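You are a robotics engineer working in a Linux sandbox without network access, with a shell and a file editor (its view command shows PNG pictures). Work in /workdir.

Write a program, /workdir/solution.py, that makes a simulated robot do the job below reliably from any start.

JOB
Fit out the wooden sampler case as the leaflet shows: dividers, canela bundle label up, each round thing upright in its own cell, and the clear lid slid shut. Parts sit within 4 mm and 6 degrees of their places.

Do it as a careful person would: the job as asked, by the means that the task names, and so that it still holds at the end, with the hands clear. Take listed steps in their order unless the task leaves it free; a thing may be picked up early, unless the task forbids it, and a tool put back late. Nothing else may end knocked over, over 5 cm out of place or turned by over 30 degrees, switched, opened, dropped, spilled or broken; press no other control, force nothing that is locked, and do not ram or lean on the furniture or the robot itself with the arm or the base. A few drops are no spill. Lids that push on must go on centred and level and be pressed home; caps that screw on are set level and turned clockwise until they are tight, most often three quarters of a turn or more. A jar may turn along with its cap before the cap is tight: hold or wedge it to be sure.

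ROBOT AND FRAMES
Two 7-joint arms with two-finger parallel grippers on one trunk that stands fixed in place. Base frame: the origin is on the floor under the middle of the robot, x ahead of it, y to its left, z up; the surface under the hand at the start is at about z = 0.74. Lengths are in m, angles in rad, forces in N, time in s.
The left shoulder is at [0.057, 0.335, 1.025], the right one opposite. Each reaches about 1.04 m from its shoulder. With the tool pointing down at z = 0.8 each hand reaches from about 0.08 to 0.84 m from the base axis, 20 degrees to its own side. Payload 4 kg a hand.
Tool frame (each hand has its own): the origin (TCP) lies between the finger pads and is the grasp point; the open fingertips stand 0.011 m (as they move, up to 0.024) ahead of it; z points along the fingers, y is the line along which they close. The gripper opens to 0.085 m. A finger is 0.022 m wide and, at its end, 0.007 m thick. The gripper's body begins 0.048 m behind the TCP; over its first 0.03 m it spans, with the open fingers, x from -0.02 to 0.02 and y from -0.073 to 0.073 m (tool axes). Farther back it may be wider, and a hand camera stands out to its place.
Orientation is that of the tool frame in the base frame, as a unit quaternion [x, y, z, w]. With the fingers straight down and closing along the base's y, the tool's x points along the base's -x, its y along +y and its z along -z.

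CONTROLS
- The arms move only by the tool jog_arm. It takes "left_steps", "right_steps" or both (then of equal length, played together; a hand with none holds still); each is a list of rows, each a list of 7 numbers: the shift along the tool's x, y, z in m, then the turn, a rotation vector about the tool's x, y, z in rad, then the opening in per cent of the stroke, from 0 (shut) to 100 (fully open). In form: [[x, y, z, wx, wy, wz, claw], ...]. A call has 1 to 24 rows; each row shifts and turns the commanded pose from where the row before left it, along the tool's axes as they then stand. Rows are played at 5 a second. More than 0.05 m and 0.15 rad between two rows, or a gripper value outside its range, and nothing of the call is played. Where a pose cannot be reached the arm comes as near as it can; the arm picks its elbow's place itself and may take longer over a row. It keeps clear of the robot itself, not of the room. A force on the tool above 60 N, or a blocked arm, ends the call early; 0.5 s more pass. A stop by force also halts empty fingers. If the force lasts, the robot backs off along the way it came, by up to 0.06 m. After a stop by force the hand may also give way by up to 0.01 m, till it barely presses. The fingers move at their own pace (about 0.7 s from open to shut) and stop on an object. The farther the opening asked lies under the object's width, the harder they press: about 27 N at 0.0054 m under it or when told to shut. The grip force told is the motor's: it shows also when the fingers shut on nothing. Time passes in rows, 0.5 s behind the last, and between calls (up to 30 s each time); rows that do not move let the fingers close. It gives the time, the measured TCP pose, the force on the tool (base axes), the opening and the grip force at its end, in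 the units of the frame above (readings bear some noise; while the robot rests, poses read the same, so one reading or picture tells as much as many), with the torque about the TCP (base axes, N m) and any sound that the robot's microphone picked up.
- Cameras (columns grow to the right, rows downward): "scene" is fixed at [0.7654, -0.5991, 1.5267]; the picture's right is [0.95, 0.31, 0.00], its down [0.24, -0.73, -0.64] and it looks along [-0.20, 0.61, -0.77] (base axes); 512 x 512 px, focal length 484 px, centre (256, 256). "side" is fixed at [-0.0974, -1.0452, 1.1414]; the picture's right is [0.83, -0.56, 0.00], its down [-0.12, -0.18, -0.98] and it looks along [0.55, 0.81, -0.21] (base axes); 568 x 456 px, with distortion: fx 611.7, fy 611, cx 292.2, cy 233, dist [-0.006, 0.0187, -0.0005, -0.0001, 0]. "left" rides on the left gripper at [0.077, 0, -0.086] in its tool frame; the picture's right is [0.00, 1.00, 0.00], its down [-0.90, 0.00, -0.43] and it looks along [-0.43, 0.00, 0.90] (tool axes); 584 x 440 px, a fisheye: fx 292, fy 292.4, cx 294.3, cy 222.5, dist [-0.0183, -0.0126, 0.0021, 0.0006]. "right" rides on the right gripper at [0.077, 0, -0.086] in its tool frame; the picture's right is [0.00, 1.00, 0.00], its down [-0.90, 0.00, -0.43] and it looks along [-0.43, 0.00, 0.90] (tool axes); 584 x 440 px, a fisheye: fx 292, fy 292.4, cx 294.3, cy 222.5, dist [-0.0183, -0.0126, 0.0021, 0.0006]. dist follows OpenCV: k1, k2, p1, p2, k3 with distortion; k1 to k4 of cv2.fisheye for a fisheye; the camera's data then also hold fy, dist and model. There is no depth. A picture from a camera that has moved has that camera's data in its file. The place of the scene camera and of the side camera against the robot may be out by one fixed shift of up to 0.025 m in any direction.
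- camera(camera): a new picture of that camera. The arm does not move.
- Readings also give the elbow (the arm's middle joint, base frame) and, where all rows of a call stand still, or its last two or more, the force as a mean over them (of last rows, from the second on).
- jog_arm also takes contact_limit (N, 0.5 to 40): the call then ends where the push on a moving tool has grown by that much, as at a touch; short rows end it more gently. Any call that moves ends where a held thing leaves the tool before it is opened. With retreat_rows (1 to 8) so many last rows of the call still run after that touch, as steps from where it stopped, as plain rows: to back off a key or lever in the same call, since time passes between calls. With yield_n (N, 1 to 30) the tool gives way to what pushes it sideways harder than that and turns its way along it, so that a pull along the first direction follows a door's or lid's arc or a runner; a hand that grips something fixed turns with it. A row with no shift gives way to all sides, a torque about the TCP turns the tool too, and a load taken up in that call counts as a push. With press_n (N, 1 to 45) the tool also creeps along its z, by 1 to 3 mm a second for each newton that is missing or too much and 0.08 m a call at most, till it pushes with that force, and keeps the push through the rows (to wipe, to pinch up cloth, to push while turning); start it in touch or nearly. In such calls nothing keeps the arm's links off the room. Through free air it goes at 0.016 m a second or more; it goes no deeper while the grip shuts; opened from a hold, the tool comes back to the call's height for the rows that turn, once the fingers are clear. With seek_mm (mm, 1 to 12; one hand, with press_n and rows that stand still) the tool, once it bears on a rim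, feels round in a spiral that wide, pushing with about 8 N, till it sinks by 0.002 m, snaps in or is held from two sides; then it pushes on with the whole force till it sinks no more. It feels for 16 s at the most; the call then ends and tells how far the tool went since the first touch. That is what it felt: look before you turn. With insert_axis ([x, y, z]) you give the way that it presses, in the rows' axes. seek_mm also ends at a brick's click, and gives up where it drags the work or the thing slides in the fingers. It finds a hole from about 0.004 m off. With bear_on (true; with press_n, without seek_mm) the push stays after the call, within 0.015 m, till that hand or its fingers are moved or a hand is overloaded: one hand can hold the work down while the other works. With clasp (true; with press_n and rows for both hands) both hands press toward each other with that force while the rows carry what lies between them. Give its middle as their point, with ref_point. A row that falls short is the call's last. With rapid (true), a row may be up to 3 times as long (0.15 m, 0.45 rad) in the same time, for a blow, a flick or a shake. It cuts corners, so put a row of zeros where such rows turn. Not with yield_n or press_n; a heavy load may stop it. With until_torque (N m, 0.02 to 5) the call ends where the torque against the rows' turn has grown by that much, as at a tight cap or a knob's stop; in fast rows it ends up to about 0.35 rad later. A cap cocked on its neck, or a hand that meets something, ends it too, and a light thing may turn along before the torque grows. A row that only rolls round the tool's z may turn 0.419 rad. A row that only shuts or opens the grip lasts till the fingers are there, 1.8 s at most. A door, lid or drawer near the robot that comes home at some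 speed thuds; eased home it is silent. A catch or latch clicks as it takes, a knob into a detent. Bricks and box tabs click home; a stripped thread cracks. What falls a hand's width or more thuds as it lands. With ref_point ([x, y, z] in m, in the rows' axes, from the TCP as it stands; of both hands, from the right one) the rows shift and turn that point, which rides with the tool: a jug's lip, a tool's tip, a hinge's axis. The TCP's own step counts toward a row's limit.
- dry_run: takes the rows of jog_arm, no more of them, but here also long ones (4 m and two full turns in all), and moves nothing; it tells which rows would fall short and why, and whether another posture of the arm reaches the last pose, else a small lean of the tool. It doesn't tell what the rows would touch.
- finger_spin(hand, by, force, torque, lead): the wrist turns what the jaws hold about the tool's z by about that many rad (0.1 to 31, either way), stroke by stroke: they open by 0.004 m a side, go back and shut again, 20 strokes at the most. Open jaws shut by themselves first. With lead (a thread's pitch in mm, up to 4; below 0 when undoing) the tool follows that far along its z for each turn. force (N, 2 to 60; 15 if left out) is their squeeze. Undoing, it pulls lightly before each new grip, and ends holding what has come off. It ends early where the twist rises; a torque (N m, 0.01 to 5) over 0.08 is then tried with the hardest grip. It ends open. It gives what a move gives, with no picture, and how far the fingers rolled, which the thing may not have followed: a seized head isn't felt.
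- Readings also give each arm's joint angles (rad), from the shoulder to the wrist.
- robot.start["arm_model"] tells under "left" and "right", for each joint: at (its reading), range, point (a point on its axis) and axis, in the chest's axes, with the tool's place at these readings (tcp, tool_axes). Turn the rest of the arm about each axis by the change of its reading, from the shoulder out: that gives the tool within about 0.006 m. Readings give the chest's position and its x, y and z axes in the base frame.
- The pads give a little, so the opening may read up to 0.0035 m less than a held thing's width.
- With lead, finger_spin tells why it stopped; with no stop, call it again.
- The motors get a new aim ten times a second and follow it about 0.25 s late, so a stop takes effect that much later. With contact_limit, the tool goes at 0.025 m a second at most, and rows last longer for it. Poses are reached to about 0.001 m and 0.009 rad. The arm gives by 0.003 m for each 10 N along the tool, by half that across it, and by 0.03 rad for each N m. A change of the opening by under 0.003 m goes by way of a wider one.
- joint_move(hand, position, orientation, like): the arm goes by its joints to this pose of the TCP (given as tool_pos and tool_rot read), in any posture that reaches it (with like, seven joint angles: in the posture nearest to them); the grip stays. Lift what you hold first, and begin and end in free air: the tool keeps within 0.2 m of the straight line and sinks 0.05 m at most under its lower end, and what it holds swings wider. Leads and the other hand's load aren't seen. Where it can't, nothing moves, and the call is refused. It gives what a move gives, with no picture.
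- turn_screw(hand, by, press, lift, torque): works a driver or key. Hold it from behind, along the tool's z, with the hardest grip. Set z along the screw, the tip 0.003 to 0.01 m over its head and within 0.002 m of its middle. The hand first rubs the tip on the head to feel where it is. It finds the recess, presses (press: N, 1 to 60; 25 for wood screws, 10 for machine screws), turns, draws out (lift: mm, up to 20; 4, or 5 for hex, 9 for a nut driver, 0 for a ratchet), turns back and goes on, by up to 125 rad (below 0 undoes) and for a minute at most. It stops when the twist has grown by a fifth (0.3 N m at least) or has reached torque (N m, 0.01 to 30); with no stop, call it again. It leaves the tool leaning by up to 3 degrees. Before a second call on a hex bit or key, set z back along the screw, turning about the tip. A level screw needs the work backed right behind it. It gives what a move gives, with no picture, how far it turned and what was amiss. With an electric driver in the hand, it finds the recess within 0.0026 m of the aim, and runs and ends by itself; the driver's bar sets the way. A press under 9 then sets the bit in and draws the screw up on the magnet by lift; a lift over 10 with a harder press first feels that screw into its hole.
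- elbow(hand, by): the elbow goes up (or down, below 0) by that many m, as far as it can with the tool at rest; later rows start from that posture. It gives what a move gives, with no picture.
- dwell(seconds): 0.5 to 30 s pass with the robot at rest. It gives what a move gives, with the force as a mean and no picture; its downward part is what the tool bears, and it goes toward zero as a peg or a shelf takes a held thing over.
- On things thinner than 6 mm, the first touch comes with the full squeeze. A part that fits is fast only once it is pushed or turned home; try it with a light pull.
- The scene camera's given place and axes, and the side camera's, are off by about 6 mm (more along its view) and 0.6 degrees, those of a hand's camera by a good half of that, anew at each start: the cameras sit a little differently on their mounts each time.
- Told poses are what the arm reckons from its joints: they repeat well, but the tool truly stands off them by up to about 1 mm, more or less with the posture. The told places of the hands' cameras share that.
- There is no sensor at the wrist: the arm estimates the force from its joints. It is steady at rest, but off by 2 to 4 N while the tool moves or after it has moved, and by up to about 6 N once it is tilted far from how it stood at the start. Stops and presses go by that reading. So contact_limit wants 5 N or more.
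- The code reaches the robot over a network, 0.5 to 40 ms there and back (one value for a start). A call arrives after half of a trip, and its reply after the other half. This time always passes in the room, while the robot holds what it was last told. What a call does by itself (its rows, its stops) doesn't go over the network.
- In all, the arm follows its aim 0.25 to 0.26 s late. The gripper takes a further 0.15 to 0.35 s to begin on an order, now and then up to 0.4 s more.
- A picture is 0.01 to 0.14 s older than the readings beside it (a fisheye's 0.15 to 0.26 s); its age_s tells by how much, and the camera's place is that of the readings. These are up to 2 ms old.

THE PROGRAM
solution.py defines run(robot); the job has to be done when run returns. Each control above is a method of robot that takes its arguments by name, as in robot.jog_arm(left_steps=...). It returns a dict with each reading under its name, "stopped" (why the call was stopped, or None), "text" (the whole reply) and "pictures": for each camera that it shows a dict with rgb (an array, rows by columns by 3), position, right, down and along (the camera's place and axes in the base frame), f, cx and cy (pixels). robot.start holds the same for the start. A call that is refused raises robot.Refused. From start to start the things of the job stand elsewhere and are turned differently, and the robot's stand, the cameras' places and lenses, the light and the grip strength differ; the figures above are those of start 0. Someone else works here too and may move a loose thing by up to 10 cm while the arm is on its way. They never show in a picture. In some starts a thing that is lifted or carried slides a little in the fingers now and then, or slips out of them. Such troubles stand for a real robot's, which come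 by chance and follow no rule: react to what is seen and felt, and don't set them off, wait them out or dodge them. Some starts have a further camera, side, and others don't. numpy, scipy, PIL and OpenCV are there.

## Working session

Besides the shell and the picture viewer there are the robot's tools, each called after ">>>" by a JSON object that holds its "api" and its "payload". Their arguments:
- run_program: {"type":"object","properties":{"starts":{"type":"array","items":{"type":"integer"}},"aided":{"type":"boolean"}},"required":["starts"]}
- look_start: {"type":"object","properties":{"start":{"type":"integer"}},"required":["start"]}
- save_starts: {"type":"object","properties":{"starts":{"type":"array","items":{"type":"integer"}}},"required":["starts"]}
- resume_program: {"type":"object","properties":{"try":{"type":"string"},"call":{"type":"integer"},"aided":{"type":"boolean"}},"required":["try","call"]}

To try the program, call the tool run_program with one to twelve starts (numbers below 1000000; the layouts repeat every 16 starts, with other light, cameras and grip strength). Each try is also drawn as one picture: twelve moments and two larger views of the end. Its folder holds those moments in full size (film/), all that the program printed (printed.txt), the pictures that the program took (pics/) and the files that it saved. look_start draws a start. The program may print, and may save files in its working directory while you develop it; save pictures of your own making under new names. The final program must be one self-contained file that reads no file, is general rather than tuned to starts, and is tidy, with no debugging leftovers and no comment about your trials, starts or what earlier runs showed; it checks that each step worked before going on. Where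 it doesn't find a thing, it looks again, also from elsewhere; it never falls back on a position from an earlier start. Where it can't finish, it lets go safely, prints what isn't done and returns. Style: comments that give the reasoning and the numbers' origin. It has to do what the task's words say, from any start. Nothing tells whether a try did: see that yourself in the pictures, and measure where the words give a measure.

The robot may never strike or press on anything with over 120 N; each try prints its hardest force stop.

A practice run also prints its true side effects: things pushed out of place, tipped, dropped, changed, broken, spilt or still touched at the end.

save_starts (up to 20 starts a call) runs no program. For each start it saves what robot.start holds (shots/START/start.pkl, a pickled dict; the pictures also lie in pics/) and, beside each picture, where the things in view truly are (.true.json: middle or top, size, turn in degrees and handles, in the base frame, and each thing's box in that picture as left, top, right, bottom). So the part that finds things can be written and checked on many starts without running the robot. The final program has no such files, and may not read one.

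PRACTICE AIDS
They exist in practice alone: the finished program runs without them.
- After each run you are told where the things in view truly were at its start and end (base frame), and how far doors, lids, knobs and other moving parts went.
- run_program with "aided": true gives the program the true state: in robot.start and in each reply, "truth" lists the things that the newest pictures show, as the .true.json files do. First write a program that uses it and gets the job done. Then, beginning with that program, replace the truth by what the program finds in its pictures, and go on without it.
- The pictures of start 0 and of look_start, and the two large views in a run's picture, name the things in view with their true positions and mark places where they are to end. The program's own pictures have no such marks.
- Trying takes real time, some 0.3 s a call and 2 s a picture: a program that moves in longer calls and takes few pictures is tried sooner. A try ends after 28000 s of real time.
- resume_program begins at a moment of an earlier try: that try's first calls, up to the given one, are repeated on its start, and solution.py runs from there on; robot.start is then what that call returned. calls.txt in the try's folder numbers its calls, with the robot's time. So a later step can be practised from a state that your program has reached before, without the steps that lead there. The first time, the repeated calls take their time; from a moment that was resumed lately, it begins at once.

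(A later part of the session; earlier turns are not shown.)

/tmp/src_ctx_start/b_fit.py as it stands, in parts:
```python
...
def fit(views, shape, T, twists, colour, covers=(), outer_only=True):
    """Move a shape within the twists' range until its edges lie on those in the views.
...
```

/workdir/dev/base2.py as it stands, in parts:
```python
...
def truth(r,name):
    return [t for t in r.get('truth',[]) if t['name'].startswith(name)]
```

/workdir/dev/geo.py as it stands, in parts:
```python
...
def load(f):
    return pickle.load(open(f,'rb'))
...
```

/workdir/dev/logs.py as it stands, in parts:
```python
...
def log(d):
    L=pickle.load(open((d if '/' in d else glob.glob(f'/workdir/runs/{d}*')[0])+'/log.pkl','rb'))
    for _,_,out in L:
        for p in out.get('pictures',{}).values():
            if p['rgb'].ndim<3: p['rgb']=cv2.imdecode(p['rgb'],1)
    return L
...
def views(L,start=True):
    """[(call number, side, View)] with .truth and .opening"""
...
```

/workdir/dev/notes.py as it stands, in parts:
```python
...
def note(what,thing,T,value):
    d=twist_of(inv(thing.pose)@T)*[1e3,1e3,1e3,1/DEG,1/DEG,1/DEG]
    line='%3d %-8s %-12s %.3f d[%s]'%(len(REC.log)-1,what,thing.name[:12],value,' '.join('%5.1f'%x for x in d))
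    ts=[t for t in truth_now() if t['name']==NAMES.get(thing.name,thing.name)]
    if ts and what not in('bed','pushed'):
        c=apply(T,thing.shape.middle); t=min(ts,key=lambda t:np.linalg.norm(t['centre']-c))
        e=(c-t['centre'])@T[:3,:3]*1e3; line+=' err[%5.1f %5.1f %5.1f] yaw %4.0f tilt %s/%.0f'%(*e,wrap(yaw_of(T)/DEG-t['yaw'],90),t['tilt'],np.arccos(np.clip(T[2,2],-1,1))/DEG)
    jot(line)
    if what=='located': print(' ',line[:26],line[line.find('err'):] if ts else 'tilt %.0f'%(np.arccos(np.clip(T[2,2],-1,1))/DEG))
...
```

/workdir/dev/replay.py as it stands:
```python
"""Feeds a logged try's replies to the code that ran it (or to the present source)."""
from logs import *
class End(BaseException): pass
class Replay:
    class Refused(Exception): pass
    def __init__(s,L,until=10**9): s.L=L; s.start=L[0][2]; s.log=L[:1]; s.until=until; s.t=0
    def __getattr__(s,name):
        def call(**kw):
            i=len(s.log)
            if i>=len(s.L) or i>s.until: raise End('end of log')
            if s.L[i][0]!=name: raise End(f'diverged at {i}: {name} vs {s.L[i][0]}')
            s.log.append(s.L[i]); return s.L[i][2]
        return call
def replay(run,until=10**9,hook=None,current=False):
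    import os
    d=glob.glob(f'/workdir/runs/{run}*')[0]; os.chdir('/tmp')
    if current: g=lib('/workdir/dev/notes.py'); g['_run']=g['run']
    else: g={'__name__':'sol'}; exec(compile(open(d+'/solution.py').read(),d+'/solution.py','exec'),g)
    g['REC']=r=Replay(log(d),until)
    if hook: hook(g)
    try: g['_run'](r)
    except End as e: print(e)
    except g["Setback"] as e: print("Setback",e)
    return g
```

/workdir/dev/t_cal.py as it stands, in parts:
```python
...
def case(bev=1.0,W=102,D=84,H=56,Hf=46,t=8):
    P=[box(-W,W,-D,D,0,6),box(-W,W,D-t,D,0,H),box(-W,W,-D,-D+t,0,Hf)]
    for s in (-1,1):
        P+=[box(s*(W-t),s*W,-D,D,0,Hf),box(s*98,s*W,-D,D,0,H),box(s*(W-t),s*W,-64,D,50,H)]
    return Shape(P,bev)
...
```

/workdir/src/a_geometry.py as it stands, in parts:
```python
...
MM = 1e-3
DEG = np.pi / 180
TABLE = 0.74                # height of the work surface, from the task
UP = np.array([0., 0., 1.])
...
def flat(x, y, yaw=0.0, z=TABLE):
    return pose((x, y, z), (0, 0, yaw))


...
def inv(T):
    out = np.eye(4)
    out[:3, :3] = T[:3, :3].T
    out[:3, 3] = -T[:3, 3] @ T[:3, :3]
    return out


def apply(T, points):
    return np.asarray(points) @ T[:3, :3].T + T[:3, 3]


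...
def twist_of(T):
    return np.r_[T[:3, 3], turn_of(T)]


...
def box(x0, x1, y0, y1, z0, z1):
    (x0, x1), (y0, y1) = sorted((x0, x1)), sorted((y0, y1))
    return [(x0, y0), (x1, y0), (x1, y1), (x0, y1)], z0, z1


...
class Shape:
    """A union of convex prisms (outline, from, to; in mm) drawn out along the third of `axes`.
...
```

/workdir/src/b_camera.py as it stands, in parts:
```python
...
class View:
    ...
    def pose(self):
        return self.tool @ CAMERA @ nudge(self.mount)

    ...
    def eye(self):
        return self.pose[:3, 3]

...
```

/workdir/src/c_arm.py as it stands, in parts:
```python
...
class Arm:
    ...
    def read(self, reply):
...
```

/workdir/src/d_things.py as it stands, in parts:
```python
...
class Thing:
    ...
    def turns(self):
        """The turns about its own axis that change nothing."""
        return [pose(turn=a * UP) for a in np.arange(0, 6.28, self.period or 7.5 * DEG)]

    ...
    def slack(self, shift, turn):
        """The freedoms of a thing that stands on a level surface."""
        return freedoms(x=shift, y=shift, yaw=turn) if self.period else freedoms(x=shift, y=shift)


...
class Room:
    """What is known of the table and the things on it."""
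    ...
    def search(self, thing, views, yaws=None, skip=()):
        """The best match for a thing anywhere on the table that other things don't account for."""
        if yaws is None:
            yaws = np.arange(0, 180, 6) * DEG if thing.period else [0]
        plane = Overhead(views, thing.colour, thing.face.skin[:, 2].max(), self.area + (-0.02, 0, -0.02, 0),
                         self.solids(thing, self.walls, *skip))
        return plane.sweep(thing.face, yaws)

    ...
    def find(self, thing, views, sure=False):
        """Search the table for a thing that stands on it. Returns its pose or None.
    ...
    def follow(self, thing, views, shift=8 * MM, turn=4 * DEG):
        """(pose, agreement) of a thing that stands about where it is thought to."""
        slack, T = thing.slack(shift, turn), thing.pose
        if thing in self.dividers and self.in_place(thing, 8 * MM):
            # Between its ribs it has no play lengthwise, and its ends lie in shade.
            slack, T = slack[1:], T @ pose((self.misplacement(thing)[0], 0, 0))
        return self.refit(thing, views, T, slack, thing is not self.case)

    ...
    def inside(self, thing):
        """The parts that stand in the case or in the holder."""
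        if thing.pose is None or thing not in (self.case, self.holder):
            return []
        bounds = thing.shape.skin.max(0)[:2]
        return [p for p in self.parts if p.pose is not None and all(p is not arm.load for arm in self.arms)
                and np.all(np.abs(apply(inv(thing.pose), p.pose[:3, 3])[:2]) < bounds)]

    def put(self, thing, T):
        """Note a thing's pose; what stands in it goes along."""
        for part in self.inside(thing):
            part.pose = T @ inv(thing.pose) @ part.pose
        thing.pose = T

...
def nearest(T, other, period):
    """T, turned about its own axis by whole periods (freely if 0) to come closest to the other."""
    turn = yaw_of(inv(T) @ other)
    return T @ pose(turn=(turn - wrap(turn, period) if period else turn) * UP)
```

View /tmp/m.png

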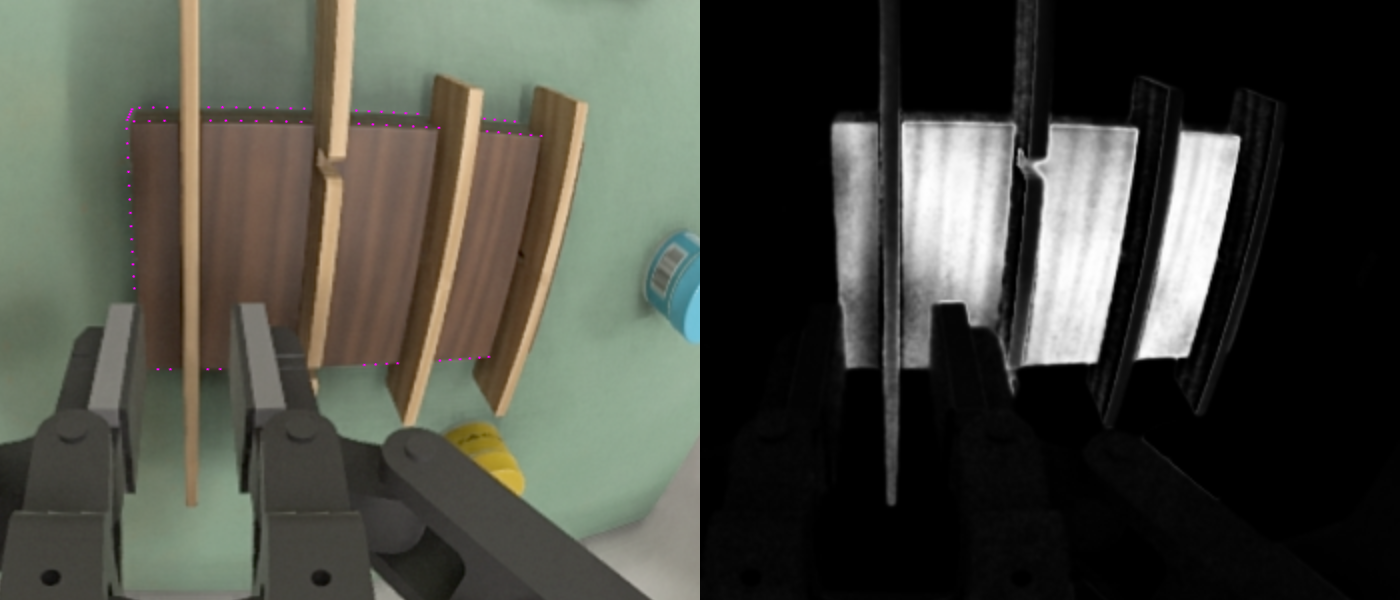

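```bash
cd /workdir/dev && cat rooms.py fake.py t_bundle.py ed.py; ls ../runs/*/log.pkl | wc -l; du -sh ../runs; df -h /workdir | tail -1
```

```text
"""Rooms as the survey logs give them (cached), for offline planning tests."""
from logs import *
import os
def survey_room(k):
    d=glob.glob(f'/workdir/runs/00[78]_start{32+k}')[0]
    L=log(d); T=truths(L); V=views(L); R=Room(); arms=list(ARMS.values())
    R.map_table(V)
    for th in [R.case,R.leaflet,R.holder,*R.pots,R.bundle,R.lid]:
        if th is R.leaflet: th.pose=R.search(th,V,np.arange(-99,-80,1.5)*DEG)[1]; continue
        th.pose=R.find(th,V)
        if th is R.case: g=[[V,th.pose]]; calibrate(g,arms); th.pose=g[0][1]; R.map_table(V)
        if th is R.holder: R.fill_holder(V)
    R.case.pose=nearest(R.case.pose,flat(0,0,T['wooden sampler case'][0]['yaw']*DEG),np.pi)
    R.lid.pose=nearest(R.lid.pose,flat(0,0,T['clear sliding lid'][0]['yaw']*DEG),np.pi)
    return dict(area=R.area,poses=[t.pose for t in R.things],start={k:v for k,v in L[0][2].items() if k!='pictures'})
if not os.path.exists('/workdir/dev/rooms.pkl'): pickle.dump([survey_room(k) for k in range(16)],open('/workdir/dev/rooms.pkl','wb'))
ROOMS=pickle.load(open('/workdir/dev/rooms.pkl','rb'))
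def fill(R,k):
    R.area=ROOMS[k]['area']; far,left=R.area[[1,3]]/MM
    R.walls.shape=Shape([box(0,1500,left,1200,0,900),box(far,1500,-1200,1200,0,900)],step=500)
    for t,T in zip(R.things,ROOMS[k]['poses']): t.pose=T.copy()
    return R
def draw(R,label='',s=380,extra=()):
    im=np.full((int(.85*s),int(1.25*s),3),255,np.uint8)
    P=lambda p:np.int32(np.stack([(0.65-np.asarray(p)[...,1])*s,(1.1-np.asarray(p)[...,0])*s],-1))
    a=R.area; cv2.rectangle(im,tuple(P((a[0],a[2]))),tuple(P((a[1],a[3]))),(200,235,200),-1)
    for y in(-.335,.335): cv2.circle(im,tuple(P((.057,y))),int(.72*s),(200,200,200),1)
    for t in R.things[1:]:
        if t.pose is None: continue
        for part in t.shape.parts: cv2.polylines(im,[cv2.convexHull(P(apply(t.pose,part)))],True,(0,0,0) if t is not R.lid else (255,0,0),1)
    cv2.arrowedLine(im,tuple(P(R.case.pose[:3,3])),tuple(P(apply(R.case.pose,(0,-.235,0)))),(0,0,255),1)
    for T in extra:
        for part in CASE.parts[:1]: cv2.polylines(im,[cv2.convexHull(P(apply(T,part)))],True,(255,0,255),1)
        cv2.arrowedLine(im,tuple(P(T[:3,3])),tuple(P(apply(T,(0,-.235,0)))),(255,0,255),1)
    cv2.putText(im,str(label),(4,18),0,.6,(0,0,0),2)
    return im
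if __name__=='__main__':
    tile([draw(fill(Room(),k),k) for k in range(16)],4)
    for k in range(16): R=fill(Room(),k); print(k,R.area,R.case.pose[:2,3],round(yaw_of(R.case.pose)/DEG),R.leaflet.pose[:2,3])
"""A kinematics-only stand-in for the robot, for catching errors offline."""
import sys,pickle,numpy as np
from scipy.spatial.transform import Rotation as Rot
def lib(*extra):
    import glob
    g={'__name__':'sol'}; 
    for f in sorted(glob.glob('/workdir/src/*.py'))+list(extra): exec(compile(open(f).read(),f,'exec'),g)
    return g
class Fake:
    class Refused(Exception): pass
    def __init__(s,start,g):
        s.start=start; s.g=g; s.st={k:v for k,v in start.items() if k not in('pictures',)}; s.ch={h:g['Chain'](start,h) for h in('left','right')}; s.t=0
    def T(s,h): return s.g['pose'](s.st[h+'_tool_pos'],Rot.from_quat(s.st[h+'_tool_rot']).as_rotvec())
    def put(s,h,T,q):
        s.st[h+'_tool_pos']=T[:3,3]; s.st[h+'_tool_rot']=Rot.from_matrix(T[:3,:3]).as_quat(); s.st[h+'_joint angles']=q
    def jog_arm(s,**kw):
        for h in('left','right'):
            for r in kw.get(h+'_steps',[]):
                assert np.linalg.norm(r[:3])<=0.05 and np.linalg.norm(r[3:6])<=0.15,r
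                T=s.T(h)@s.g['nudge'](r[:6]); q=s.ch[h].solve(T,s.st[h+'_joint angles']); assert q is not None; s.put(h,T,q); s.t+=.2; s.st[h+'_opening']=r[6]*.00085
        s.t+=.5; s.st['t']=s.t; return dict(s.st)
    def joint_move(s,hand,position,orientation,like):
        s.put(hand,s.g['pose'](position,Rot.from_quat(orientation).as_rotvec()),like); return dict(s.st)
    def camera(s,camera): return {'pictures':s.start['pictures']}
if __name__=='__main__':
    np.set_printoptions(precision=3,suppress=True,linewidth=170)
    g=lib(sys.argv[1])
    for n in map(int,sys.argv[2:]):
        r=Fake(pickle.load(open(f'/workdir/shots/{n}/start.pkl','rb')),g); g['run'](r); print(n,'t',r.t)
from replay import *
def hook(g):
    w=g['Job'].watch
    def watch(s,thing,view):
        if thing is s.room.bundle:
            t=[t for t in g['truth_now']() if 'canela' in t['name']][0]
            look=Room().bundle.look
            for shape in (thing.look,look):
                T,a=fit([view],shape,thing.pose,thing.slack(.008,.07),thing.colour,s.room.solids(thing,s.room.walls,s.room.lid))
                print(np.round((T[:2,3]-t['centre'][:2])@T[:2,:2]*1e3,1),'%.2f'%a,end=' | ')
            print(len(g['REC'].log)-1)
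        return w(s,thing,view)
    g['Job'].watch=watch
for r,u in(('018_start71',63),('018_start76',58),('018_start64',60),('016_start54',60),('016_start55',60),('016_start60',70)): replay(r,hook=hook,until=u)
def sub(p,old,new,n=1):
    p='/workdir/src/'+p; s=open(p).read(); assert s.count(old)>=1,(p,old); open(p,'w').write(s.replace(old,new) if n==0 else s.replace(old,new,n))
def between(p,a,b,new):
    p='/workdir/src/'+p; s=open(p).read(); i=s.index(a); j=s.index(b,i) if b else len(s); open(p,'w').write(s[:i]+new+s[j:])
37
1.1G	../runs
/dev/vda        252G  2.7G   79G   4% /
```

```bash
cd /workdir/dev && cat > db.py <<'EOF'
"""Views of logged tries with the mounts that those tries found, and rooms filled from the truth."""
from replay import *
import os,io,contextlib
F='/workdir/dev/mounts.pkl'
MOUNTS=pickle.load(open(F,'rb')) if os.path.exists(F) else {}
def mounts(run):
    if run not in MOUNTS:
        keep=[]
        def hook(g):
            init=g['Job'].__init__
            def f(s,r): init(s,r); keep.append(s)
            g['Job'].__init__=f
            def stop(*a): raise End('')
            g['Job'].fetch=stop; g['Job'].move_case=stop
        with contextlib.redirect_stdout(io.StringIO()): replay(run,hook=hook)
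        MOUNTS[run]={a.side:a.mount.copy() for a in keep[0].room.arms},keep[0].room.area
        pickle.dump(MOUNTS,open(F,'wb'))
    return MOUNTS[run]
def cviews(run):
    m,area=mounts(run); V=views(log(run),False)
    for v in V: v.mount=m[v.side]; v.area=area
    return V
def tpose(t,thing):
    T=flat(0,0,t['yaw']*DEG,0); T[:3,3]=t['centre']-T[:3,:3]@thing.shape.middle; return T
RUNS=[os.path.basename(d) for d in sorted(glob.glob('/workdir/runs/0*')) if int(os.path.basename(d)[:3])>=15 and os.path.exists(d+'/log.pkl')]
if __name__=='__main__':
    for r in RUNS: print(r,np.round(mounts(r)[0]['left']*1e3,1))
EOF
time python3 db.py
```

```text
015_start51 [-2.   1.6  6.9 -1.2  1.9  2.1]
015_start55 [ 1.2 -0.8 -2.9  2.9 -0.8  0.3]
016_start51 [-2.   1.6  6.8 -1.4  1.5  2. ]
016_start54 [ 2.3  1.6 -6.   1.7 -0.6 -3.6]
016_start55 [ 1.2 -0.9 -2.6  2.8 -1.   0.3]
016_start60 [ 0.   0.5 -1.2 -2.2  2.4  1.9]Traceback (most recent call last):
  File "/workdir/dev/db.py", line 27, in <module>
    for r in RUNS: print(r,np.round(mounts(r)[0]['left']*1e3,1))
                                    ~~~~~~^^^
  File "/workdir/dev/db.py", line 15, in mounts
    with contextlib.redirect_stdout(io.StringIO()): replay(run,hook=hook)
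                                                    ~~~~~~^^^^^^^^^^^^^^^
  File "/workdir/dev/replay.py", line 21, in replay
    try: g['_run'](r)
         ~~~~~~~~~^^^
  File "/workdir/runs/017_start33/solution.py", line 1521, in run
    way=job.fetch(part,placing=False); arm=way.arm
TypeError: mounts.<locals>.hook.<locals>.stop() got an unexpected keyword argument 'placing'

real	1m1.984s
user	1m9.333s
sys	0m2.747s
```

```bash
cd /workdir/dev && sed -i 's/def stop(\*a)/def stop(*a,**k)/' db.py && python3 db.py | tail -8; cat > t_holder.py <<'EOF'
from db import *
rng=np.random.default_rng(0)
def cases():
    out=[]
    for r in RUNS:
        n=0
        for v in cviews(r):
            ts=[t for t in v.truth or [] if 'holder' in t['name']]
            if ts and np.linalg.norm(v.eye[:2]-ts[0]['centre'][:2])<0.15 and n<8:
                out.append((r,v,ts[0])); n+=1
    return out
if not os.path.exists('/tmp/holder_cases.pkl'):
    C=cases(); pickle.dump([(r,v.n) for r,v,t in C],open('/tmp/holder_cases.pkl','wb'))
else: C=cases()
def room_for(v,t):
    R=Room(); R.area=v.area; H=tpose(t,R.holder)
    ds=[d for d in v.truth if d['name'].endswith('divider')]
    best=None
    for turn in R.holder.turns():
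        T=H@turn; slots=[T@pose((0,(54-36*k)*MM,8*MM)) for k in range(4)]
        hit=[any(np.linalg.norm(apply(s,(0,0,.012))-d['centre'])<.006 and (d['size'][0]>.15)==(k<2) for d in ds) for k,s in enumerate(slots)]
        if best is None or sum(hit)>sum(best[2]): best=T,slots,hit
    R.holder.pose=best[0]
    for d,s,h in zip(R.dividers,best[1],best[2]): d.pose=s if h else None
    cs=[c for c in v.truth if 'sampler case' in c['name']]
    if cs: R.case.pose=tpose(cs[0],R.case)
    return R
for r,v,t in C:
    R=room_for(v,t); H=R.holder.pose.copy(); line='%s %3d h%.2f n%d'%(r,v.n,v.eye[2]-TABLE,len(R.inside(R.holder)))
    def err(T): 
        if T is None: return '      none        '
        e=twist_of(inv(H)@T); return '%5.1f %5.1f %5.1f'%(e[0]*1e3,e[1]*1e3,e[5]/DEG)
    R.put(R.holder,H@flat(*rng.uniform(-3,3,2)*MM,rng.uniform(-1,1)*DEG,0))
    T,a=R.follow(R.holder,[v]); line+=' | '+err(T)+' %.2f'%a
    for dy in (-36,-20,20,36):
        R.put(R.holder,H@flat(0,dy*MM,0,0)); line+=' %.2f'%R.follow(R.holder,[v])[1]
    R.put(R.holder,H@flat(.04,.03,.2,0))
    line+=' | '+err(R.find(R.holder,[v],sure=True))
    print(line)
EOF
time python3 t_holder.py
```

```text
017_start33 [ 2.3  0.  -3.9  6.3  1.8  3.8]
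017_start36 [-0.7  0.2 -3.   1.9 -5.7  3. ]
017_start39 [-1.8 -2.7  0.5 -4.6  0.1  2.4]
018_start64 [ 0.3 -0.6  1.6 -1.5  2.  -3.9]
018_start71 [ 0.9 -1.7 -1.8  2.1  9.5 -4.9]
018_start76 [ 0.7  1.3  1.   1.7 -1.8  3. ]
019_start64 [ 0.5 -0.6  1.8 -1.6  1.3 -2.6]
019_start76 [ 0.7  1.3  0.8  1.5 -1.2  3.6]
015_start51   8 h0.39 n4 |   0.8   0.4  -0.5 0.83 0.40 0.60 0.53 0.31 |       none        
015_start51  12 h0.39 n4 |   0.0   0.8  -0.2 0.66 0.32 0.49 0.40 0.19 |       none        
015_start55   9 h0.40 n4 |   0.8   1.1   0.1 0.86 0.52 0.59 0.51 0.32 |   0.9   1.2   0.1
015_start55  14 h0.40 n4 |   0.3   0.6   0.3 0.73 0.34 0.44 0.37 0.24 |       none        
016_start51   8 h0.39 n4 |   0.7   0.6  -0.5 0.83 0.40 0.59 0.53 0.31 |       none        
016_start51  12 h0.39 n4 |  -0.0   0.8  -0.1 0.66 0.28 0.45 0.41 0.20 |       none        
016_start54   8 h0.40 n4 |   0.3  -0.0   0.5 0.81 0.44 0.46 0.45 0.64 |   0.4  -0.2   0.5
016_start54  13 h0.40 n4 |  -0.0   0.2   0.3 0.81 0.34 0.51 0.58 0.66 |       none        
016_start54  92 h0.17 n4 |  -0.5  -0.2   0.2 0.84 0.53 0.69 0.51 0.39 |       none        
016_start54  97 h0.14 n4 |  -5.9  -0.2   0.1 0.68 0.28 0.61 0.45 0.30 |       none        
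016_start54 121 h0.17 n3 |   0.2  -0.3   0.2 0.89 0.32 0.41 0.44 0.25 |   0.3  -0.3   0.2
016_start54 127 h0.14 n3 |  -4.9   0.3   0.2 0.81 0.33 0.54 0.39 0.23 |  -4.8   0.3   0.1
016_start54 141 h0.17 n2 |   0.5  -0.3   0.2 0.88 0.31 0.55 0.55 0.29 |   0.5  -0.3   0.2
016_start54 146 h0.14 n2 |   0.5  -0.4   0.1 0.91 0.25 0.55 0.41 0.28 |   0.6  -0.3   0.1
016_start55   9 h0.40 n4 |   0.7   1.2  -0.1 0.88 0.52 0.62 0.54 0.47 |   0.8   1.3  -0.1
016_start55  14 h0.40 n4 |   0.1   0.5   0.3 0.74 0.62 0.45 0.39 0.27 |   0.2   0.6   0.3
016_start55  57 h0.17 n4 |  -2.0   0.0   2.6 0.56 0.33 0.61 0.42 0.29 |       none        
016_start55  62 h0.13 n4 |  -5.6  -0.1   0.3 0.65 0.46 0.63 0.25 0.36 |       none        
016_start60   9 h0.40 n4 |   0.2   0.5  -0.3 0.79 0.27 0.47 0.51 0.38 |   0.4   0.4  -0.4
016_start60  14 h0.40 n4 |  -0.2   0.2  -0.2 0.60 0.21 0.43 0.41 0.20 |       none        
016_start60  57 h0.17 n4 |  -4.5  -0.1  -0.2 0.44 0.38 0.61 0.39 0.27 |       none        
016_start60  62 h0.13 n4 |  -5.9  -0.6  -0.2 0.58 0.47 0.35 0.46 0.31 |       none        
017_start33  16 h0.40 n4 |  -0.9  -0.3  -0.2 0.85 0.36 0.55 0.53 0.37 |  -0.7  -0.3  -0.2
017_start33  52 h0.17 n4 |   4.4  -0.1  -0.2 0.68 0.38 0.63 0.38 0.28 |       none        
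017_start33  57 h0.14 n4 |   5.9  -0.1  -0.0 0.55 0.45 0.57 0.21 0.31 |       none        
017_start33  64 h0.29 n3 |  -0.0  -5.2   0.0 0.60 0.42 0.41 0.54 0.61 |       none        
017_start33  68 h0.23 n3 |   4.0  -3.1  -0.1 0.48 0.28 0.60 0.36 0.51 |       none        
017_start33  70 h0.23 n3 |  -0.6  -2.5  -0.1 0.58 0.32 0.41 0.45 0.54 |       none        
017_start33  72 h0.17 n3 |   4.7   0.2  -0.0 0.77 0.29 0.42 0.45 0.43 |   4.5   0.3  -0.1
017_start33  77 h0.14 n3 |   5.8   0.2   0.2 0.73 0.38 0.56 0.47 0.47 |   5.6   0.1   0.2
017_start36  11 h0.40 n4 |   0.2   0.7   0.2 0.87 0.32 0.55 0.51 0.35 |   0.3   0.6   0.2
017_start36  16 h0.40 n4 |   0.6   0.8   0.1 0.74 0.25 0.48 0.40 0.31 |   0.8   0.8   0.1
017_start36  41 h0.17 n4 |  -4.6  -0.8   0.5 0.55 0.33 0.63 0.41 0.36 |       none        
017_start36  46 h0.13 n4 |  -5.6  -0.3   0.3 0.60 0.47 0.39 0.23 0.37 |       none        
017_start36  61 h0.17 n3 |  -0.2  -0.1   0.2 0.75 0.24 0.58 0.39 0.25 |  -0.1   0.1   0.2
017_start36  66 h0.13 n3 |  -5.6  -0.1   0.2 0.65 0.25 0.57 0.40 0.25 |       none        
017_start36  73 h0.29 n2 |   1.1   0.0   0.1 0.98 0.32 0.24 0.86 0.90 |       none        
017_start36  75 h0.23 n2 |   0.8  -0.4   0.1 0.96 0.48 0.86 0.88 0.57 |   0.5  16.1   0.1
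017_start39  10 h0.39 n4 |   0.2   0.7  -0.2 0.82 0.39 0.57 0.50 0.34 |   0.3   0.7  -0.2
017_start39  15 h0.39 n4 |  -0.1   0.3   0.0 0.68 0.62 0.45 0.41 0.24 |       none        
017_start39  52 h0.16 n4 |  -2.3  -0.5   2.9 0.36 0.25 0.51 0.39 0.25 |       none        
017_start39  59 h0.13 n4 |  -5.7   0.0  -0.0 0.52 0.44 0.59 0.19 0.31 |       none        
017_start39  74 h0.17 n3 |  -4.7   0.1   0.0 0.71 0.21 0.54 0.39 0.21 |       none        
017_start39  79 h0.13 n3 |  -5.7  -0.2   0.1 0.76 0.24 0.57 0.41 0.22 |       none        
017_start39  87 h0.28 n2 |   0.4  -5.0  -0.0 0.61 0.46 0.56 0.51 0.60 |       none        
017_start39  91 h0.22 n2 |   4.5  -3.6  -0.1 0.51 0.30 0.58 0.37 0.49 |       none        
018_start64  16 h0.39 n4 |  -0.6  -0.7  -0.3 0.83 0.31 0.47 0.51 0.57 |  -0.3  -0.7  -0.3
018_start64  57 h0.17 n4 |   0.1  -0.8  -0.2 0.80 0.51 0.70 0.54 0.44 |       none        
018_start64  64 h0.13 n4 |  -5.5   0.0  -0.2 0.53 0.51 0.59 0.22 0.35 |       none        
018_start64  86 h0.17 n3 |  -0.1  -0.3  -0.0 0.81 0.27 0.45 0.48 0.30 |   0.0  -0.2   0.0
018_start64  90 h0.13 n3 |  -5.9  -0.2  -0.2 0.70 0.30 0.64 0.45 0.36 |  -5.7  -0.4  -0.2
018_start64 106 h0.17 n2 |  -0.1  -0.2  -0.1 0.84 0.40 0.51 0.46 0.38 |  -0.1  -0.2  -0.1
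018_start64 110 h0.13 n2 |  -0.1  -0.0  -0.2 0.88 0.36 0.56 0.45 0.32 |  -0.1   0.0  -0.2
018_start64 257 h0.17 n1 |  -0.1  -0.2  -0.1 0.90 0.33 0.63 0.64 0.46 |   0.0  -0.3  -0.1
018_start71   2 h0.36 n4 |   2.1  -0.1   0.0 0.79 0.31 0.28 0.40 0.24 |   2.1  -0.2   0.1
018_start71  11 h0.40 n4 |   1.3   0.6   0.0 0.84 0.43 0.61 0.53 0.34 |   1.4   0.6   0.0
018_start71  16 h0.40 n4 |   0.9   0.0   0.2 0.79 0.63 0.44 0.40 0.26 |   0.9   0.2   0.2
018_start71 128 h0.40 n4 |   0.6   0.3  -0.1 0.85 0.39 0.55 0.51 0.33 |   0.6   0.3  -0.1
018_start71 253 h0.40 n4 |   1.1  -0.0   0.0 0.84 0.34 0.54 0.51 0.30 |       none        
018_start71 258 h0.40 n4 |   0.9   0.4  -0.1 0.83 0.43 0.68 0.52 0.40 |   0.9   0.5  -0.1
018_start76  12 h0.40 n4 |  -0.5   0.0  -0.5 0.88 0.33 0.55 0.56 0.39 |  -0.4   0.0  -0.5
018_start76  17 h0.40 n4 |  -0.1   0.7  -0.3 0.88 0.39 0.55 0.51 0.39 |  -0.1   0.7  -0.4
018_start76  56 h0.17 n4 |  -2.3  -0.4   1.9 0.56 0.33 0.71 0.51 0.26 |       none        
018_start76  60 h0.13 n4 |  -5.7   0.1  -0.4 0.59 0.45 0.59 0.47 0.32 |       none        
018_start76  85 h0.17 n3 |  -4.3  -0.1  -0.4 0.77 0.31 0.46 0.42 0.27 |  -4.3  -0.1  -0.4
018_start76  89 h0.13 n3 |  -6.0   0.1  -0.4 0.76 0.31 0.61 0.45 0.29 |  -5.9   0.1  -0.4
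018_start76 102 h0.17 n2 |  -0.5   0.1  -0.4 0.90 0.46 0.56 0.52 0.34 |  -0.5   0.1  -0.4
018_start76 106 h0.13 n2 |  -0.7   0.4  -0.4 0.97 0.39 0.63 0.46 0.24 |  -3.6   0.5  -0.4
019_start64  17 h0.39 n4 |  -0.4  -0.3  -0.4 0.83 0.31 0.48 0.51 0.49 |  -0.3  -0.4  -0.4
019_start64  55 h0.17 n4 |   0.1  -0.8  -0.2 0.74 0.55 0.66 0.52 0.44 |       none        
019_start64  59 h0.13 n4 |  -5.6  -0.1  -0.3 0.57 0.49 0.60 0.47 0.34 |       none        
019_start76  12 h0.40 n4 |  -0.2   0.3  -0.5 0.87 0.35 0.59 0.56 0.40 |  -0.1   0.3  -0.5
019_start76  17 h0.40 n4 |  -0.1   0.6  -0.4 0.82 0.38 0.55 0.49 0.33 |       none        
019_start76  60 h0.17 n4 |  -2.6  -0.5   1.8 0.56 0.33 0.73 0.49 0.22 |       none        
019_start76  63 h0.29 n4 |   0.2   0.5  -0.3 0.74 0.38 0.53 0.64 0.46 |       none        
019_start76  65 h0.17 n4 |  -4.9  -0.0  -0.6 0.69 0.23 0.51 0.43 0.39 |       none        
019_start76  68 h0.29 n4 |   0.7   0.3  -0.7 0.82 0.41 0.57 0.71 0.55 |   1.0  16.2  -0.6
019_start76  70 h0.17 n4 |  -4.9   0.1  -0.3 0.53 0.56 0.63 0.50 0.22 |       none        
019_start76  73 h0.29 n4 |   0.6   0.4  -0.7 0.86 0.37 0.52 0.44 0.45 |   0.6   0.4  -0.6
real	1m10.359s
user	1m7.673s
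sys	0m1.537s
```

```bash
cd /workdir/dev && cat > t_holder2.py <<'EOF'
from db import *
rng=np.random.default_rng(0)
keys=pickle.load(open('/tmp/holder_cases.pkl','rb'))
src=open('t_holder.py').read(); exec(src[src.index('def room_for'):src.index('for r,v,t in C:')])
def stocked(R):
    boards=[]
    for p in R.inside(R.holder):
        x,y=apply(inv(R.holder.pose),p.pose[:3,3])[:2]/MM; half=p.shape.skin[:,0].max()/MM
        boards.append(box(x-half,x+half,y-2,y+2,8,32))
    return Shape([box(-40,40,-70,70,0,17),*boards],bevel=.3)
top=Shape([box(-40,40,-70,70,16.5,17)])
for run in RUNS:
  for v in cviews(run):
    if (run,v.n) not in keys: continue
    t=[t for t in v.truth if 'holder' in t['name']][0]
    R=room_for(v,t); H=R.holder.pose.copy(); line='%s %3d h%.2f n%d'%(run,v.n,v.eye[2]-TABLE,len(R.inside(R.holder)))
    def err(T): 
        e=twist_of(inv(H)@T); return '%5.1f %5.1f %5.1f'%(e[0]*1e3,e[1]*1e3,e[5]/DEG)
    S=stocked(R); cov=[(R.case.shape,R.case.pose)] if R.case.pose is not None else []
    sc,T0=R.search(R.holder,[v],skip=R.inside(R.holder)); T0=nearest(T0,H,np.pi); line+=' %.2f '%sc+err(T0)
    for col,oo in ((None,False),):
        T,a=fit([v],S,T0,R.holder.slack(22*MM,7*DEG),col,cov,oo); line+=' | '+err(T)+' %.2f'%a
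        line+=' flip %.2f'%fit([v],S,T0@pose(turn=np.pi*UP),R.holder.slack(22*MM,7*DEG),col,cov,oo)[1]
        for dy in (0,-36,-20,20,36):
            T,a=fit([v],S,H@flat(2*MM,(dy+3)*MM,.02,0),R.holder.slack(8*MM,4*DEG),col,cov,oo); line+=(' | '+err(T) if not dy else '')+' %.2f'%a
    print(line)
EOF
time python3 t_holder2.py
```

```text
015_start51   8 h0.39 n4 0.54   0.2   1.0   1.0 |   0.7   0.4  -0.5 0.89 flip 0.69 |   0.6   0.4  -0.5 0.89 0.56 0.50 0.54 0.55
015_start51  12 h0.39 n4 0.38   0.2   1.0   1.0 |   0.2   0.6  -0.4 0.87 flip 0.64 |   0.2   0.5  -0.4 0.87 0.55 0.39 0.49 0.60
015_start55   9 h0.40 n4 0.58   0.1   1.0  -0.0 |   0.6   0.9   0.1 0.93 flip 0.69 |   0.6   0.9   0.1 0.94 0.57 0.42 0.46 0.59
015_start55  14 h0.40 n4 0.44   0.1   1.0  -0.0 |   0.3   0.5   0.1 0.92 flip 0.66 |   0.3   0.4   0.1 0.92 0.57 0.46 0.48 0.57
016_start51   8 h0.39 n4 0.54   0.2   1.0   1.0 |   0.6   0.5  -0.5 0.89 flip 0.69 |   0.6   0.5  -0.5 0.89 0.56 0.49 0.54 0.55
016_start51  12 h0.39 n4 0.38   0.2   1.0   1.0 |   0.2   0.5  -0.3 0.88 flip 0.65 |   0.2   0.4  -0.3 0.88 0.54 0.40 0.52 0.60
016_start54   8 h0.40 n4 0.52  -1.0  -1.0  -4.0 |   0.4  -0.1   0.3 0.87 flip 0.64 |   0.3   0.1   0.3 0.86 0.54 0.44 0.53 0.53
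016_start54  13 h0.40 n4 0.32  -1.0  -1.0  -4.0 |  -0.1  -0.0   0.2 0.92 flip 0.67 |  -0.1   0.1   0.3 0.92 0.57 0.48 0.59 0.75
016_start54  92 h0.17 n4 0.53   1.8   5.1   2.0 |  -0.3  -0.1   0.3 0.94 flip 0.76 |  -0.4  -0.2   0.3 0.94 0.61 0.28 0.35 0.61
016_start54  97 h0.14 n4 0.44  -1.2   5.0   2.0 |  -0.3  -0.3   0.2 0.87 flip 0.68 |  -0.4  -0.4   0.2 0.88 0.59 0.31 0.23 0.52
016_start54 121 h0.17 n3 0.57   3.0  -0.9   2.0 |   0.4  -0.3   0.1 0.91 flip 0.64 |   0.3  -0.4   0.1 0.91 0.45 0.25 0.35 0.47
016_start54 127 h0.14 n3 0.49   3.0   0.1  -4.0 |   0.5   0.3   0.2 0.90 flip 0.62 |   0.4   0.2   0.2 0.86 0.44 0.25 0.33 0.49
016_start54 141 h0.17 n2 0.64   0.0  -1.0  -4.0 |   0.6  -0.4   0.2 0.91 flip 0.33 |   0.5  -0.4   0.2 0.91 0.40 0.34 0.38 0.45
016_start54 146 h0.14 n2 0.57   3.0  -0.9   2.0 |   0.6  -0.5   0.1 0.91 flip 0.46 |   0.6  -0.5   0.1 0.90 0.42 0.31 0.37 0.46
016_start55   9 h0.40 n4 0.57   0.1   1.0  -0.0 |   0.6   1.0  -0.1 0.95 flip 0.70 |   0.5   1.0  -0.1 0.95 0.57 0.44 0.45 0.61
016_start55  14 h0.40 n4 0.44   0.1   1.0  -0.0 |   0.1   0.5   0.1 0.93 flip 0.66 |   0.1   0.3   0.1 0.93 0.57 0.49 0.48 0.58
016_start55  57 h0.17 n4 0.47   0.4   4.0  -0.0 |   0.3   0.4   0.1 0.92 flip 0.73 |   0.1   0.2   0.1 0.92 0.59 0.31 0.38 0.62
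016_start55  62 h0.13 n4 0.41  -1.0  19.2  -0.0 | -14.4  -0.0   0.2 0.65 flip 0.54 |   0.2  -0.2   0.3 0.90 0.54 0.35 0.30 0.55
016_start60   9 h0.40 n4 0.65   1.0  -0.0  -1.0 |   0.0   0.4  -0.4 0.84 flip 0.65 |  -0.1   0.4  -0.4 0.84 0.52 0.45 0.52 0.52
016_start60  14 h0.40 n4 0.43  -2.0   0.0  -1.0 |  -0.3  -0.0  -0.4 0.89 flip 0.65 |  -0.3  -0.0  -0.4 0.89 0.56 0.50 0.57 0.56
016_start60  57 h0.17 n4 0.51   1.1   3.0  -1.0 |  -0.4  -0.3  -0.3 0.88 flip 0.71 |  -0.5  -0.4  -0.3 0.90 0.56 0.22 0.33 0.59
016_start60  62 h0.13 n4 0.46  -1.7  18.0   5.0 | -22.4  -0.2  -0.2 0.60 flip 0.51 |  -0.5  -0.5  -0.2 0.80 0.54 0.24 0.20 0.47
017_start33  16 h0.40 n4 0.67  -0.9   1.1   3.0 |  -0.8  -0.5  -0.2 0.89 flip 0.67 |  -0.9  -0.5  -0.2 0.89 0.55 0.53 0.55 0.55
017_start33  52 h0.17 n4 0.36  -0.8   4.0   3.0 |  -0.3  -0.7  -0.3 0.87 flip 0.65 |  -0.2  -0.8  -0.3 0.88 0.57 0.16 0.35 0.59
017_start33  57 h0.14 n4 0.29  -0.9   2.0   3.0 |   0.0   0.1  -0.1 0.78 flip 0.50 |   0.2  -0.1  -0.1 0.78 0.51 0.17 0.39 0.43
017_start33  64 h0.29 n3 0.39  -0.9   2.0   3.0 |  -0.2  -0.0  -0.1 0.93 flip 0.62 |  -0.1  -0.3  -0.1 0.94 0.45 0.30 0.52 0.52
017_start33  68 h0.23 n3 0.32  -0.9   2.0   3.0 |   0.1  -0.1  -0.1 0.89 flip 0.57 |   0.2  -0.3  -0.1 0.90 0.50 0.28 0.51 0.49
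017_start33  70 h0.23 n3 0.54  -0.9   2.0   3.0 |  -0.4   0.1  -0.1 0.86 flip 0.52 |  -0.4  -0.2  -0.1 0.85 0.41 0.19 0.44 0.45
017_start33  72 h0.17 n3 0.47  -1.1  -0.9  -3.0 |  -0.0   0.1  -0.2 0.87 flip 0.61 |   0.1   0.0  -0.2 0.88 0.42 0.20 0.36 0.49
017_start33  77 h0.14 n3 0.39  -1.1  -0.9   3.0 |  -0.1   0.3  -0.4 0.73 flip 0.48 |  -0.1   0.2  -0.3 0.69 0.40 0.19 0.32 0.41
017_start36  11 h0.40 n4 0.65   1.7  -1.5   3.0 |   0.2   0.4   0.1 0.93 flip 0.66 |   0.1   0.6   0.1 0.92 0.57 0.48 0.52 0.59
017_start36  16 h0.40 n4 0.59  -0.4   2.2   3.0 |   0.5   0.5   0.1 0.87 flip 0.64 |   0.5   0.5   0.1 0.87 0.57 0.37 0.53 0.54
017_start36  41 h0.17 n4 0.52   0.5  17.5   3.0 | -17.1  -0.2   0.3 0.66 flip 0.56 |  -0.2  -0.2   0.3 0.90 0.57 0.27 0.33 0.58
017_start36  46 h0.13 n4 0.48   0.5  17.5   3.0 | -16.9  -0.5   0.3 0.63 flip 0.49 |  -0.0  -0.6   0.3 0.87 0.52 0.29 0.25 0.54
017_start36  61 h0.17 n3 0.56   2.4   1.4   3.0 |  -0.0   0.0   0.1 0.89 flip 0.60 |  -0.1  -0.1   0.1 0.88 0.44 0.25 0.37 0.49
017_start36  66 h0.13 n3 0.48   2.4   1.4  -3.0 |   0.3   0.1   0.2 0.83 flip 0.53 |   0.1  -0.0   0.2 0.75 0.44 0.17 0.29 0.40
017_start36  73 h0.29 n2 0.26   3.2 -42.3 -87.0 |   7.9 -11.9 -84.4 0.36 flip 0.31 |   1.1   0.1  -0.1 0.93 0.47 0.49 0.29 0.33
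017_start36  75 h0.23 n2 0.50  -1.2  -0.7   3.0 |   0.6  -0.3   0.1 0.94 flip 0.56 |   0.8  -0.3   0.1 0.95 0.50 0.35 0.50 0.62
017_start39  10 h0.39 n4 0.63   0.1   1.0  -0.0 |   0.1   0.4  -0.1 0.91 flip 0.66 |  -0.0   0.4  -0.1 0.92 0.55 0.52 0.58 0.58
017_start39  15 h0.39 n4 0.47   0.1   1.0  -0.0 |  -0.3   0.1   0.1 0.91 flip 0.63 |  -0.3  -0.0   0.1 0.91 0.56 0.52 0.52 0.55
017_start39  52 h0.16 n4 0.50   1.0   9.9  -0.0 |   0.3  -0.0   0.1 0.87 flip 0.69 |   0.1  -0.2   0.2 0.90 0.59 0.22 0.35 0.60
017_start39  59 h0.13 n4 0.44  -1.0  19.2  -0.0 | -10.7   0.0  -0.1 0.63 flip 0.46 |   0.3  -0.3   0.1 0.87 0.55 0.27 0.51 0.49
017_start39  74 h0.17 n3 0.53   0.1   1.0  -0.0 |   0.0  -0.0   0.0 0.92 flip 0.61 |  -0.1  -0.1   0.0 0.92 0.45 0.21 0.37 0.49
017_start39  79 h0.13 n3 0.41   0.1   1.0  -0.0 |   0.4  -0.1   0.1 0.85 flip 0.56 |   0.2  -0.2   0.1 0.80 0.44 0.18 0.29 0.40
017_start39  87 h0.28 n2 0.46   0.4   4.0  -0.0 |   0.3   0.1  -0.1 0.91 flip 0.41 |   0.3  -0.1  -0.1 0.91 0.42 0.43 0.32 0.40
017_start39  91 h0.22 n2 0.48   0.1   1.0  -0.0 |   0.2  -0.5   0.1 0.94 flip 0.45 |   0.3  -0.7   0.1 0.95 0.51 0.44 0.48 0.42
018_start64  16 h0.39 n4 0.52  -0.0   0.0  -1.0 |  -0.6  -0.7  -0.2 0.90 flip 0.65 |  -0.6  -0.7  -0.2 0.90 0.55 0.50 0.67 0.68
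018_start64  57 h0.17 n4 0.51   1.5  11.9  -1.0 |   0.3  -0.4  -0.2 0.92 flip 0.73 |   0.1  -0.5  -0.2 0.90 0.59 0.31 0.38 0.60
018_start64  64 h0.13 n4 0.45   2.2  17.9  -1.0 |  -5.3  -0.3  -0.1 0.71 flip 0.59 |   0.3  -0.5  -0.1 0.89 0.53 0.32 0.30 0.59
018_start64  86 h0.17 n3 0.56  -0.0   0.0  -1.0 |   0.0  -0.2  -0.1 0.91 flip 0.64 |  -0.1  -0.3  -0.1 0.91 0.46 0.26 0.38 0.50
018_start64  90 h0.13 n3 0.45   3.0  -0.4  -1.0 |   0.2  -0.5   0.1 0.68 flip 0.48 |   0.1  -0.7   0.0 0.66 0.45 0.30 0.33 0.40
018_start64 106 h0.17 n2 0.63  -0.0   0.0  -1.0 |  -0.1  -0.2  -0.1 0.91 flip 0.40 |  -0.1  -0.2  -0.1 0.91 0.39 0.34 0.41 0.45
018_start64 110 h0.13 n2 0.55  -0.0   0.0  -1.0 |  -0.0   0.0  -0.2 0.73 flip 0.44 |  -0.1  -0.0  -0.1 0.67 0.39 0.30 0.32 0.42
018_start64 257 h0.17 n1 0.65  -0.0   0.0  -1.0 |  -0.1  -0.3  -0.2 0.91 flip 0.50 |  -0.1  -0.2  -0.2 0.91 0.37 0.49 0.48 0.39
018_start71   2 h0.36 n4 0.52   2.8  -2.3  -0.0 |   2.1  -0.2   0.1 0.88 flip 0.64 |   2.0  -0.0   0.1 0.88 0.57 0.35 0.53 0.53
018_start71  11 h0.40 n4 0.50   3.1   0.7  -0.0 |   1.1   0.4   0.0 0.91 flip 0.69 |   1.1   0.4   0.0 0.92 0.55 0.58 0.58 0.59
018_start71  16 h0.40 n4 0.39   0.1   1.0  -0.0 |   0.8   0.0   0.0 0.95 flip 0.67 |   0.8  -0.1   0.0 0.95 0.57 0.53 0.56 0.57
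018_start71 128 h0.40 n4 0.54   0.1   1.0  -0.0 |   0.2   0.1   0.1 0.95 flip 0.70 |   0.2   0.1   0.1 0.94 0.56 0.55 0.60 0.61
018_start71 253 h0.40 n4 0.35   0.1   1.0  -0.0 |   1.2  -0.1  -0.0 0.91 flip 0.69 |   1.2  -0.1  -0.0 0.91 0.57 0.54 0.50 0.57
018_start71 258 h0.40 n4 0.28   0.1   1.0  -0.0 |   0.7   0.1   0.1 0.95 flip 0.69 |   0.7   0.0   0.1 0.95 0.59 0.54 0.64 0.65
018_start76  12 h0.40 n4 0.63   1.0  -0.0  -1.0 |  -0.5  -0.1  -0.6 0.91 flip 0.68 |  -0.6  -0.0  -0.6 0.91 0.56 0.51 0.57 0.58
018_start76  17 h0.40 n4 0.41  -2.0   0.0  -1.0 |   0.0   0.4  -0.5 0.95 flip 0.70 |  -0.0   0.4  -0.5 0.95 0.59 0.57 0.46 0.60
018_start76  56 h0.17 n4 0.51   1.3  18.0  -1.0 |  -0.4   0.0  -0.4 0.92 flip 0.74 |  -0.5  -0.1  -0.4 0.94 0.59 0.27 0.36 0.62
018_start76  60 h0.13 n4 0.43   1.3  18.0  -1.0 |  -8.4   0.0  -0.3 0.59 flip 0.57 |  -0.2  -0.4  -0.2 0.86 0.57 0.31 0.24 0.51
018_start76  85 h0.17 n3 0.55   1.0  -0.0  -1.0 |  -0.5  -0.2  -0.4 0.93 flip 0.64 |  -0.6  -0.2  -0.4 0.93 0.46 0.22 0.37 0.50
018_start76  89 h0.13 n3 0.44   1.0  -0.0  -1.0 |  -0.4   0.2  -0.1 0.77 flip 0.49 |  -0.5   0.1  -0.2 0.69 0.43 0.17 0.31 0.38
018_start76 102 h0.17 n2 0.62   1.0  -0.0  -1.0 |  -0.5   0.1  -0.4 0.92 flip 0.43 |  -0.5   0.1  -0.4 0.92 0.40 0.37 0.39 0.43
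018_start76 106 h0.13 n2 0.55   1.0  -0.0  -1.0 |  -0.6   0.3  -0.5 0.94 flip 0.45 |  -0.7   0.2  -0.5 0.92 0.42 0.35 0.40 0.49
019_start64  17 h0.39 n4 0.52  -0.0   0.0  -1.0 |  -0.5  -0.4  -0.3 0.92 flip 0.66 |  -0.6  -0.3  -0.3 0.92 0.56 0.45 0.68 0.69
019_start64  55 h0.17 n4 0.51   1.5  11.9  -1.0 |   0.2  -0.3  -0.3 0.93 flip 0.72 |   0.1  -0.5  -0.4 0.92 0.59 0.32 0.37 0.62
019_start64  59 h0.13 n4 0.45  -0.8  18.2  -1.0 |   0.3  -0.4  -0.3 0.83 flip 0.48 |   0.1  -0.7  -0.3 0.87 0.55 0.33 0.29 0.56
019_start76  12 h0.40 n4 0.63   1.0  -0.0  -1.0 |  -0.2   0.2  -0.5 0.92 flip 0.70 |  -0.3   0.2  -0.5 0.92 0.56 0.51 0.58 0.58
019_start76  17 h0.40 n4 0.41  -2.0   0.0  -1.0 |  -0.2   0.4  -0.5 0.94 flip 0.69 |  -0.2   0.3  -0.5 0.94 0.59 0.57 0.54 0.59
019_start76  60 h0.17 n4 0.51  -1.7  18.0  -1.0 |  -0.6  -0.2  -0.4 0.93 flip 0.74 |  -0.7  -0.3  -0.4 0.93 0.59 0.29 0.35 0.62
019_start76  63 h0.29 n4 0.31  -2.0   0.0  -1.0 |   0.1   0.2  -0.5 0.91 flip 0.65 |   0.1   0.2  -0.5 0.92 0.57 0.29 0.43 0.74
019_start76  65 h0.17 n4 0.52   1.0  -0.0  -1.0 |  -0.5  -0.1  -0.4 0.92 flip 0.70 |  -0.6  -0.2  -0.4 0.92 0.53 0.29 0.53 0.57
019_start76  68 h0.29 n4 0.33   1.1   3.0  -1.0 |   0.6   0.1  -0.4 0.94 flip 0.69 |   0.6   0.1  -0.4 0.94 0.61 0.32 0.52 0.85
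019_start76  70 h0.17 n4 0.52   1.0  -0.0  -1.0 |  -0.5  -0.4  -0.3 0.92 flip 0.70 |  -0.6  -0.7  -0.3 0.88 0.59 0.34 0.32 0.60
019_start76  73 h0.29 n4 0.33   1.0  -0.0  -1.0 |   0.5   0.1  -0.5 0.95 flip 0.67 |   0.5   0.1  -0.5 0.95 0.57 0.31 0.41 0.62
real	1m27.181s
user	1m49.950s
sys	0m1.203s
```

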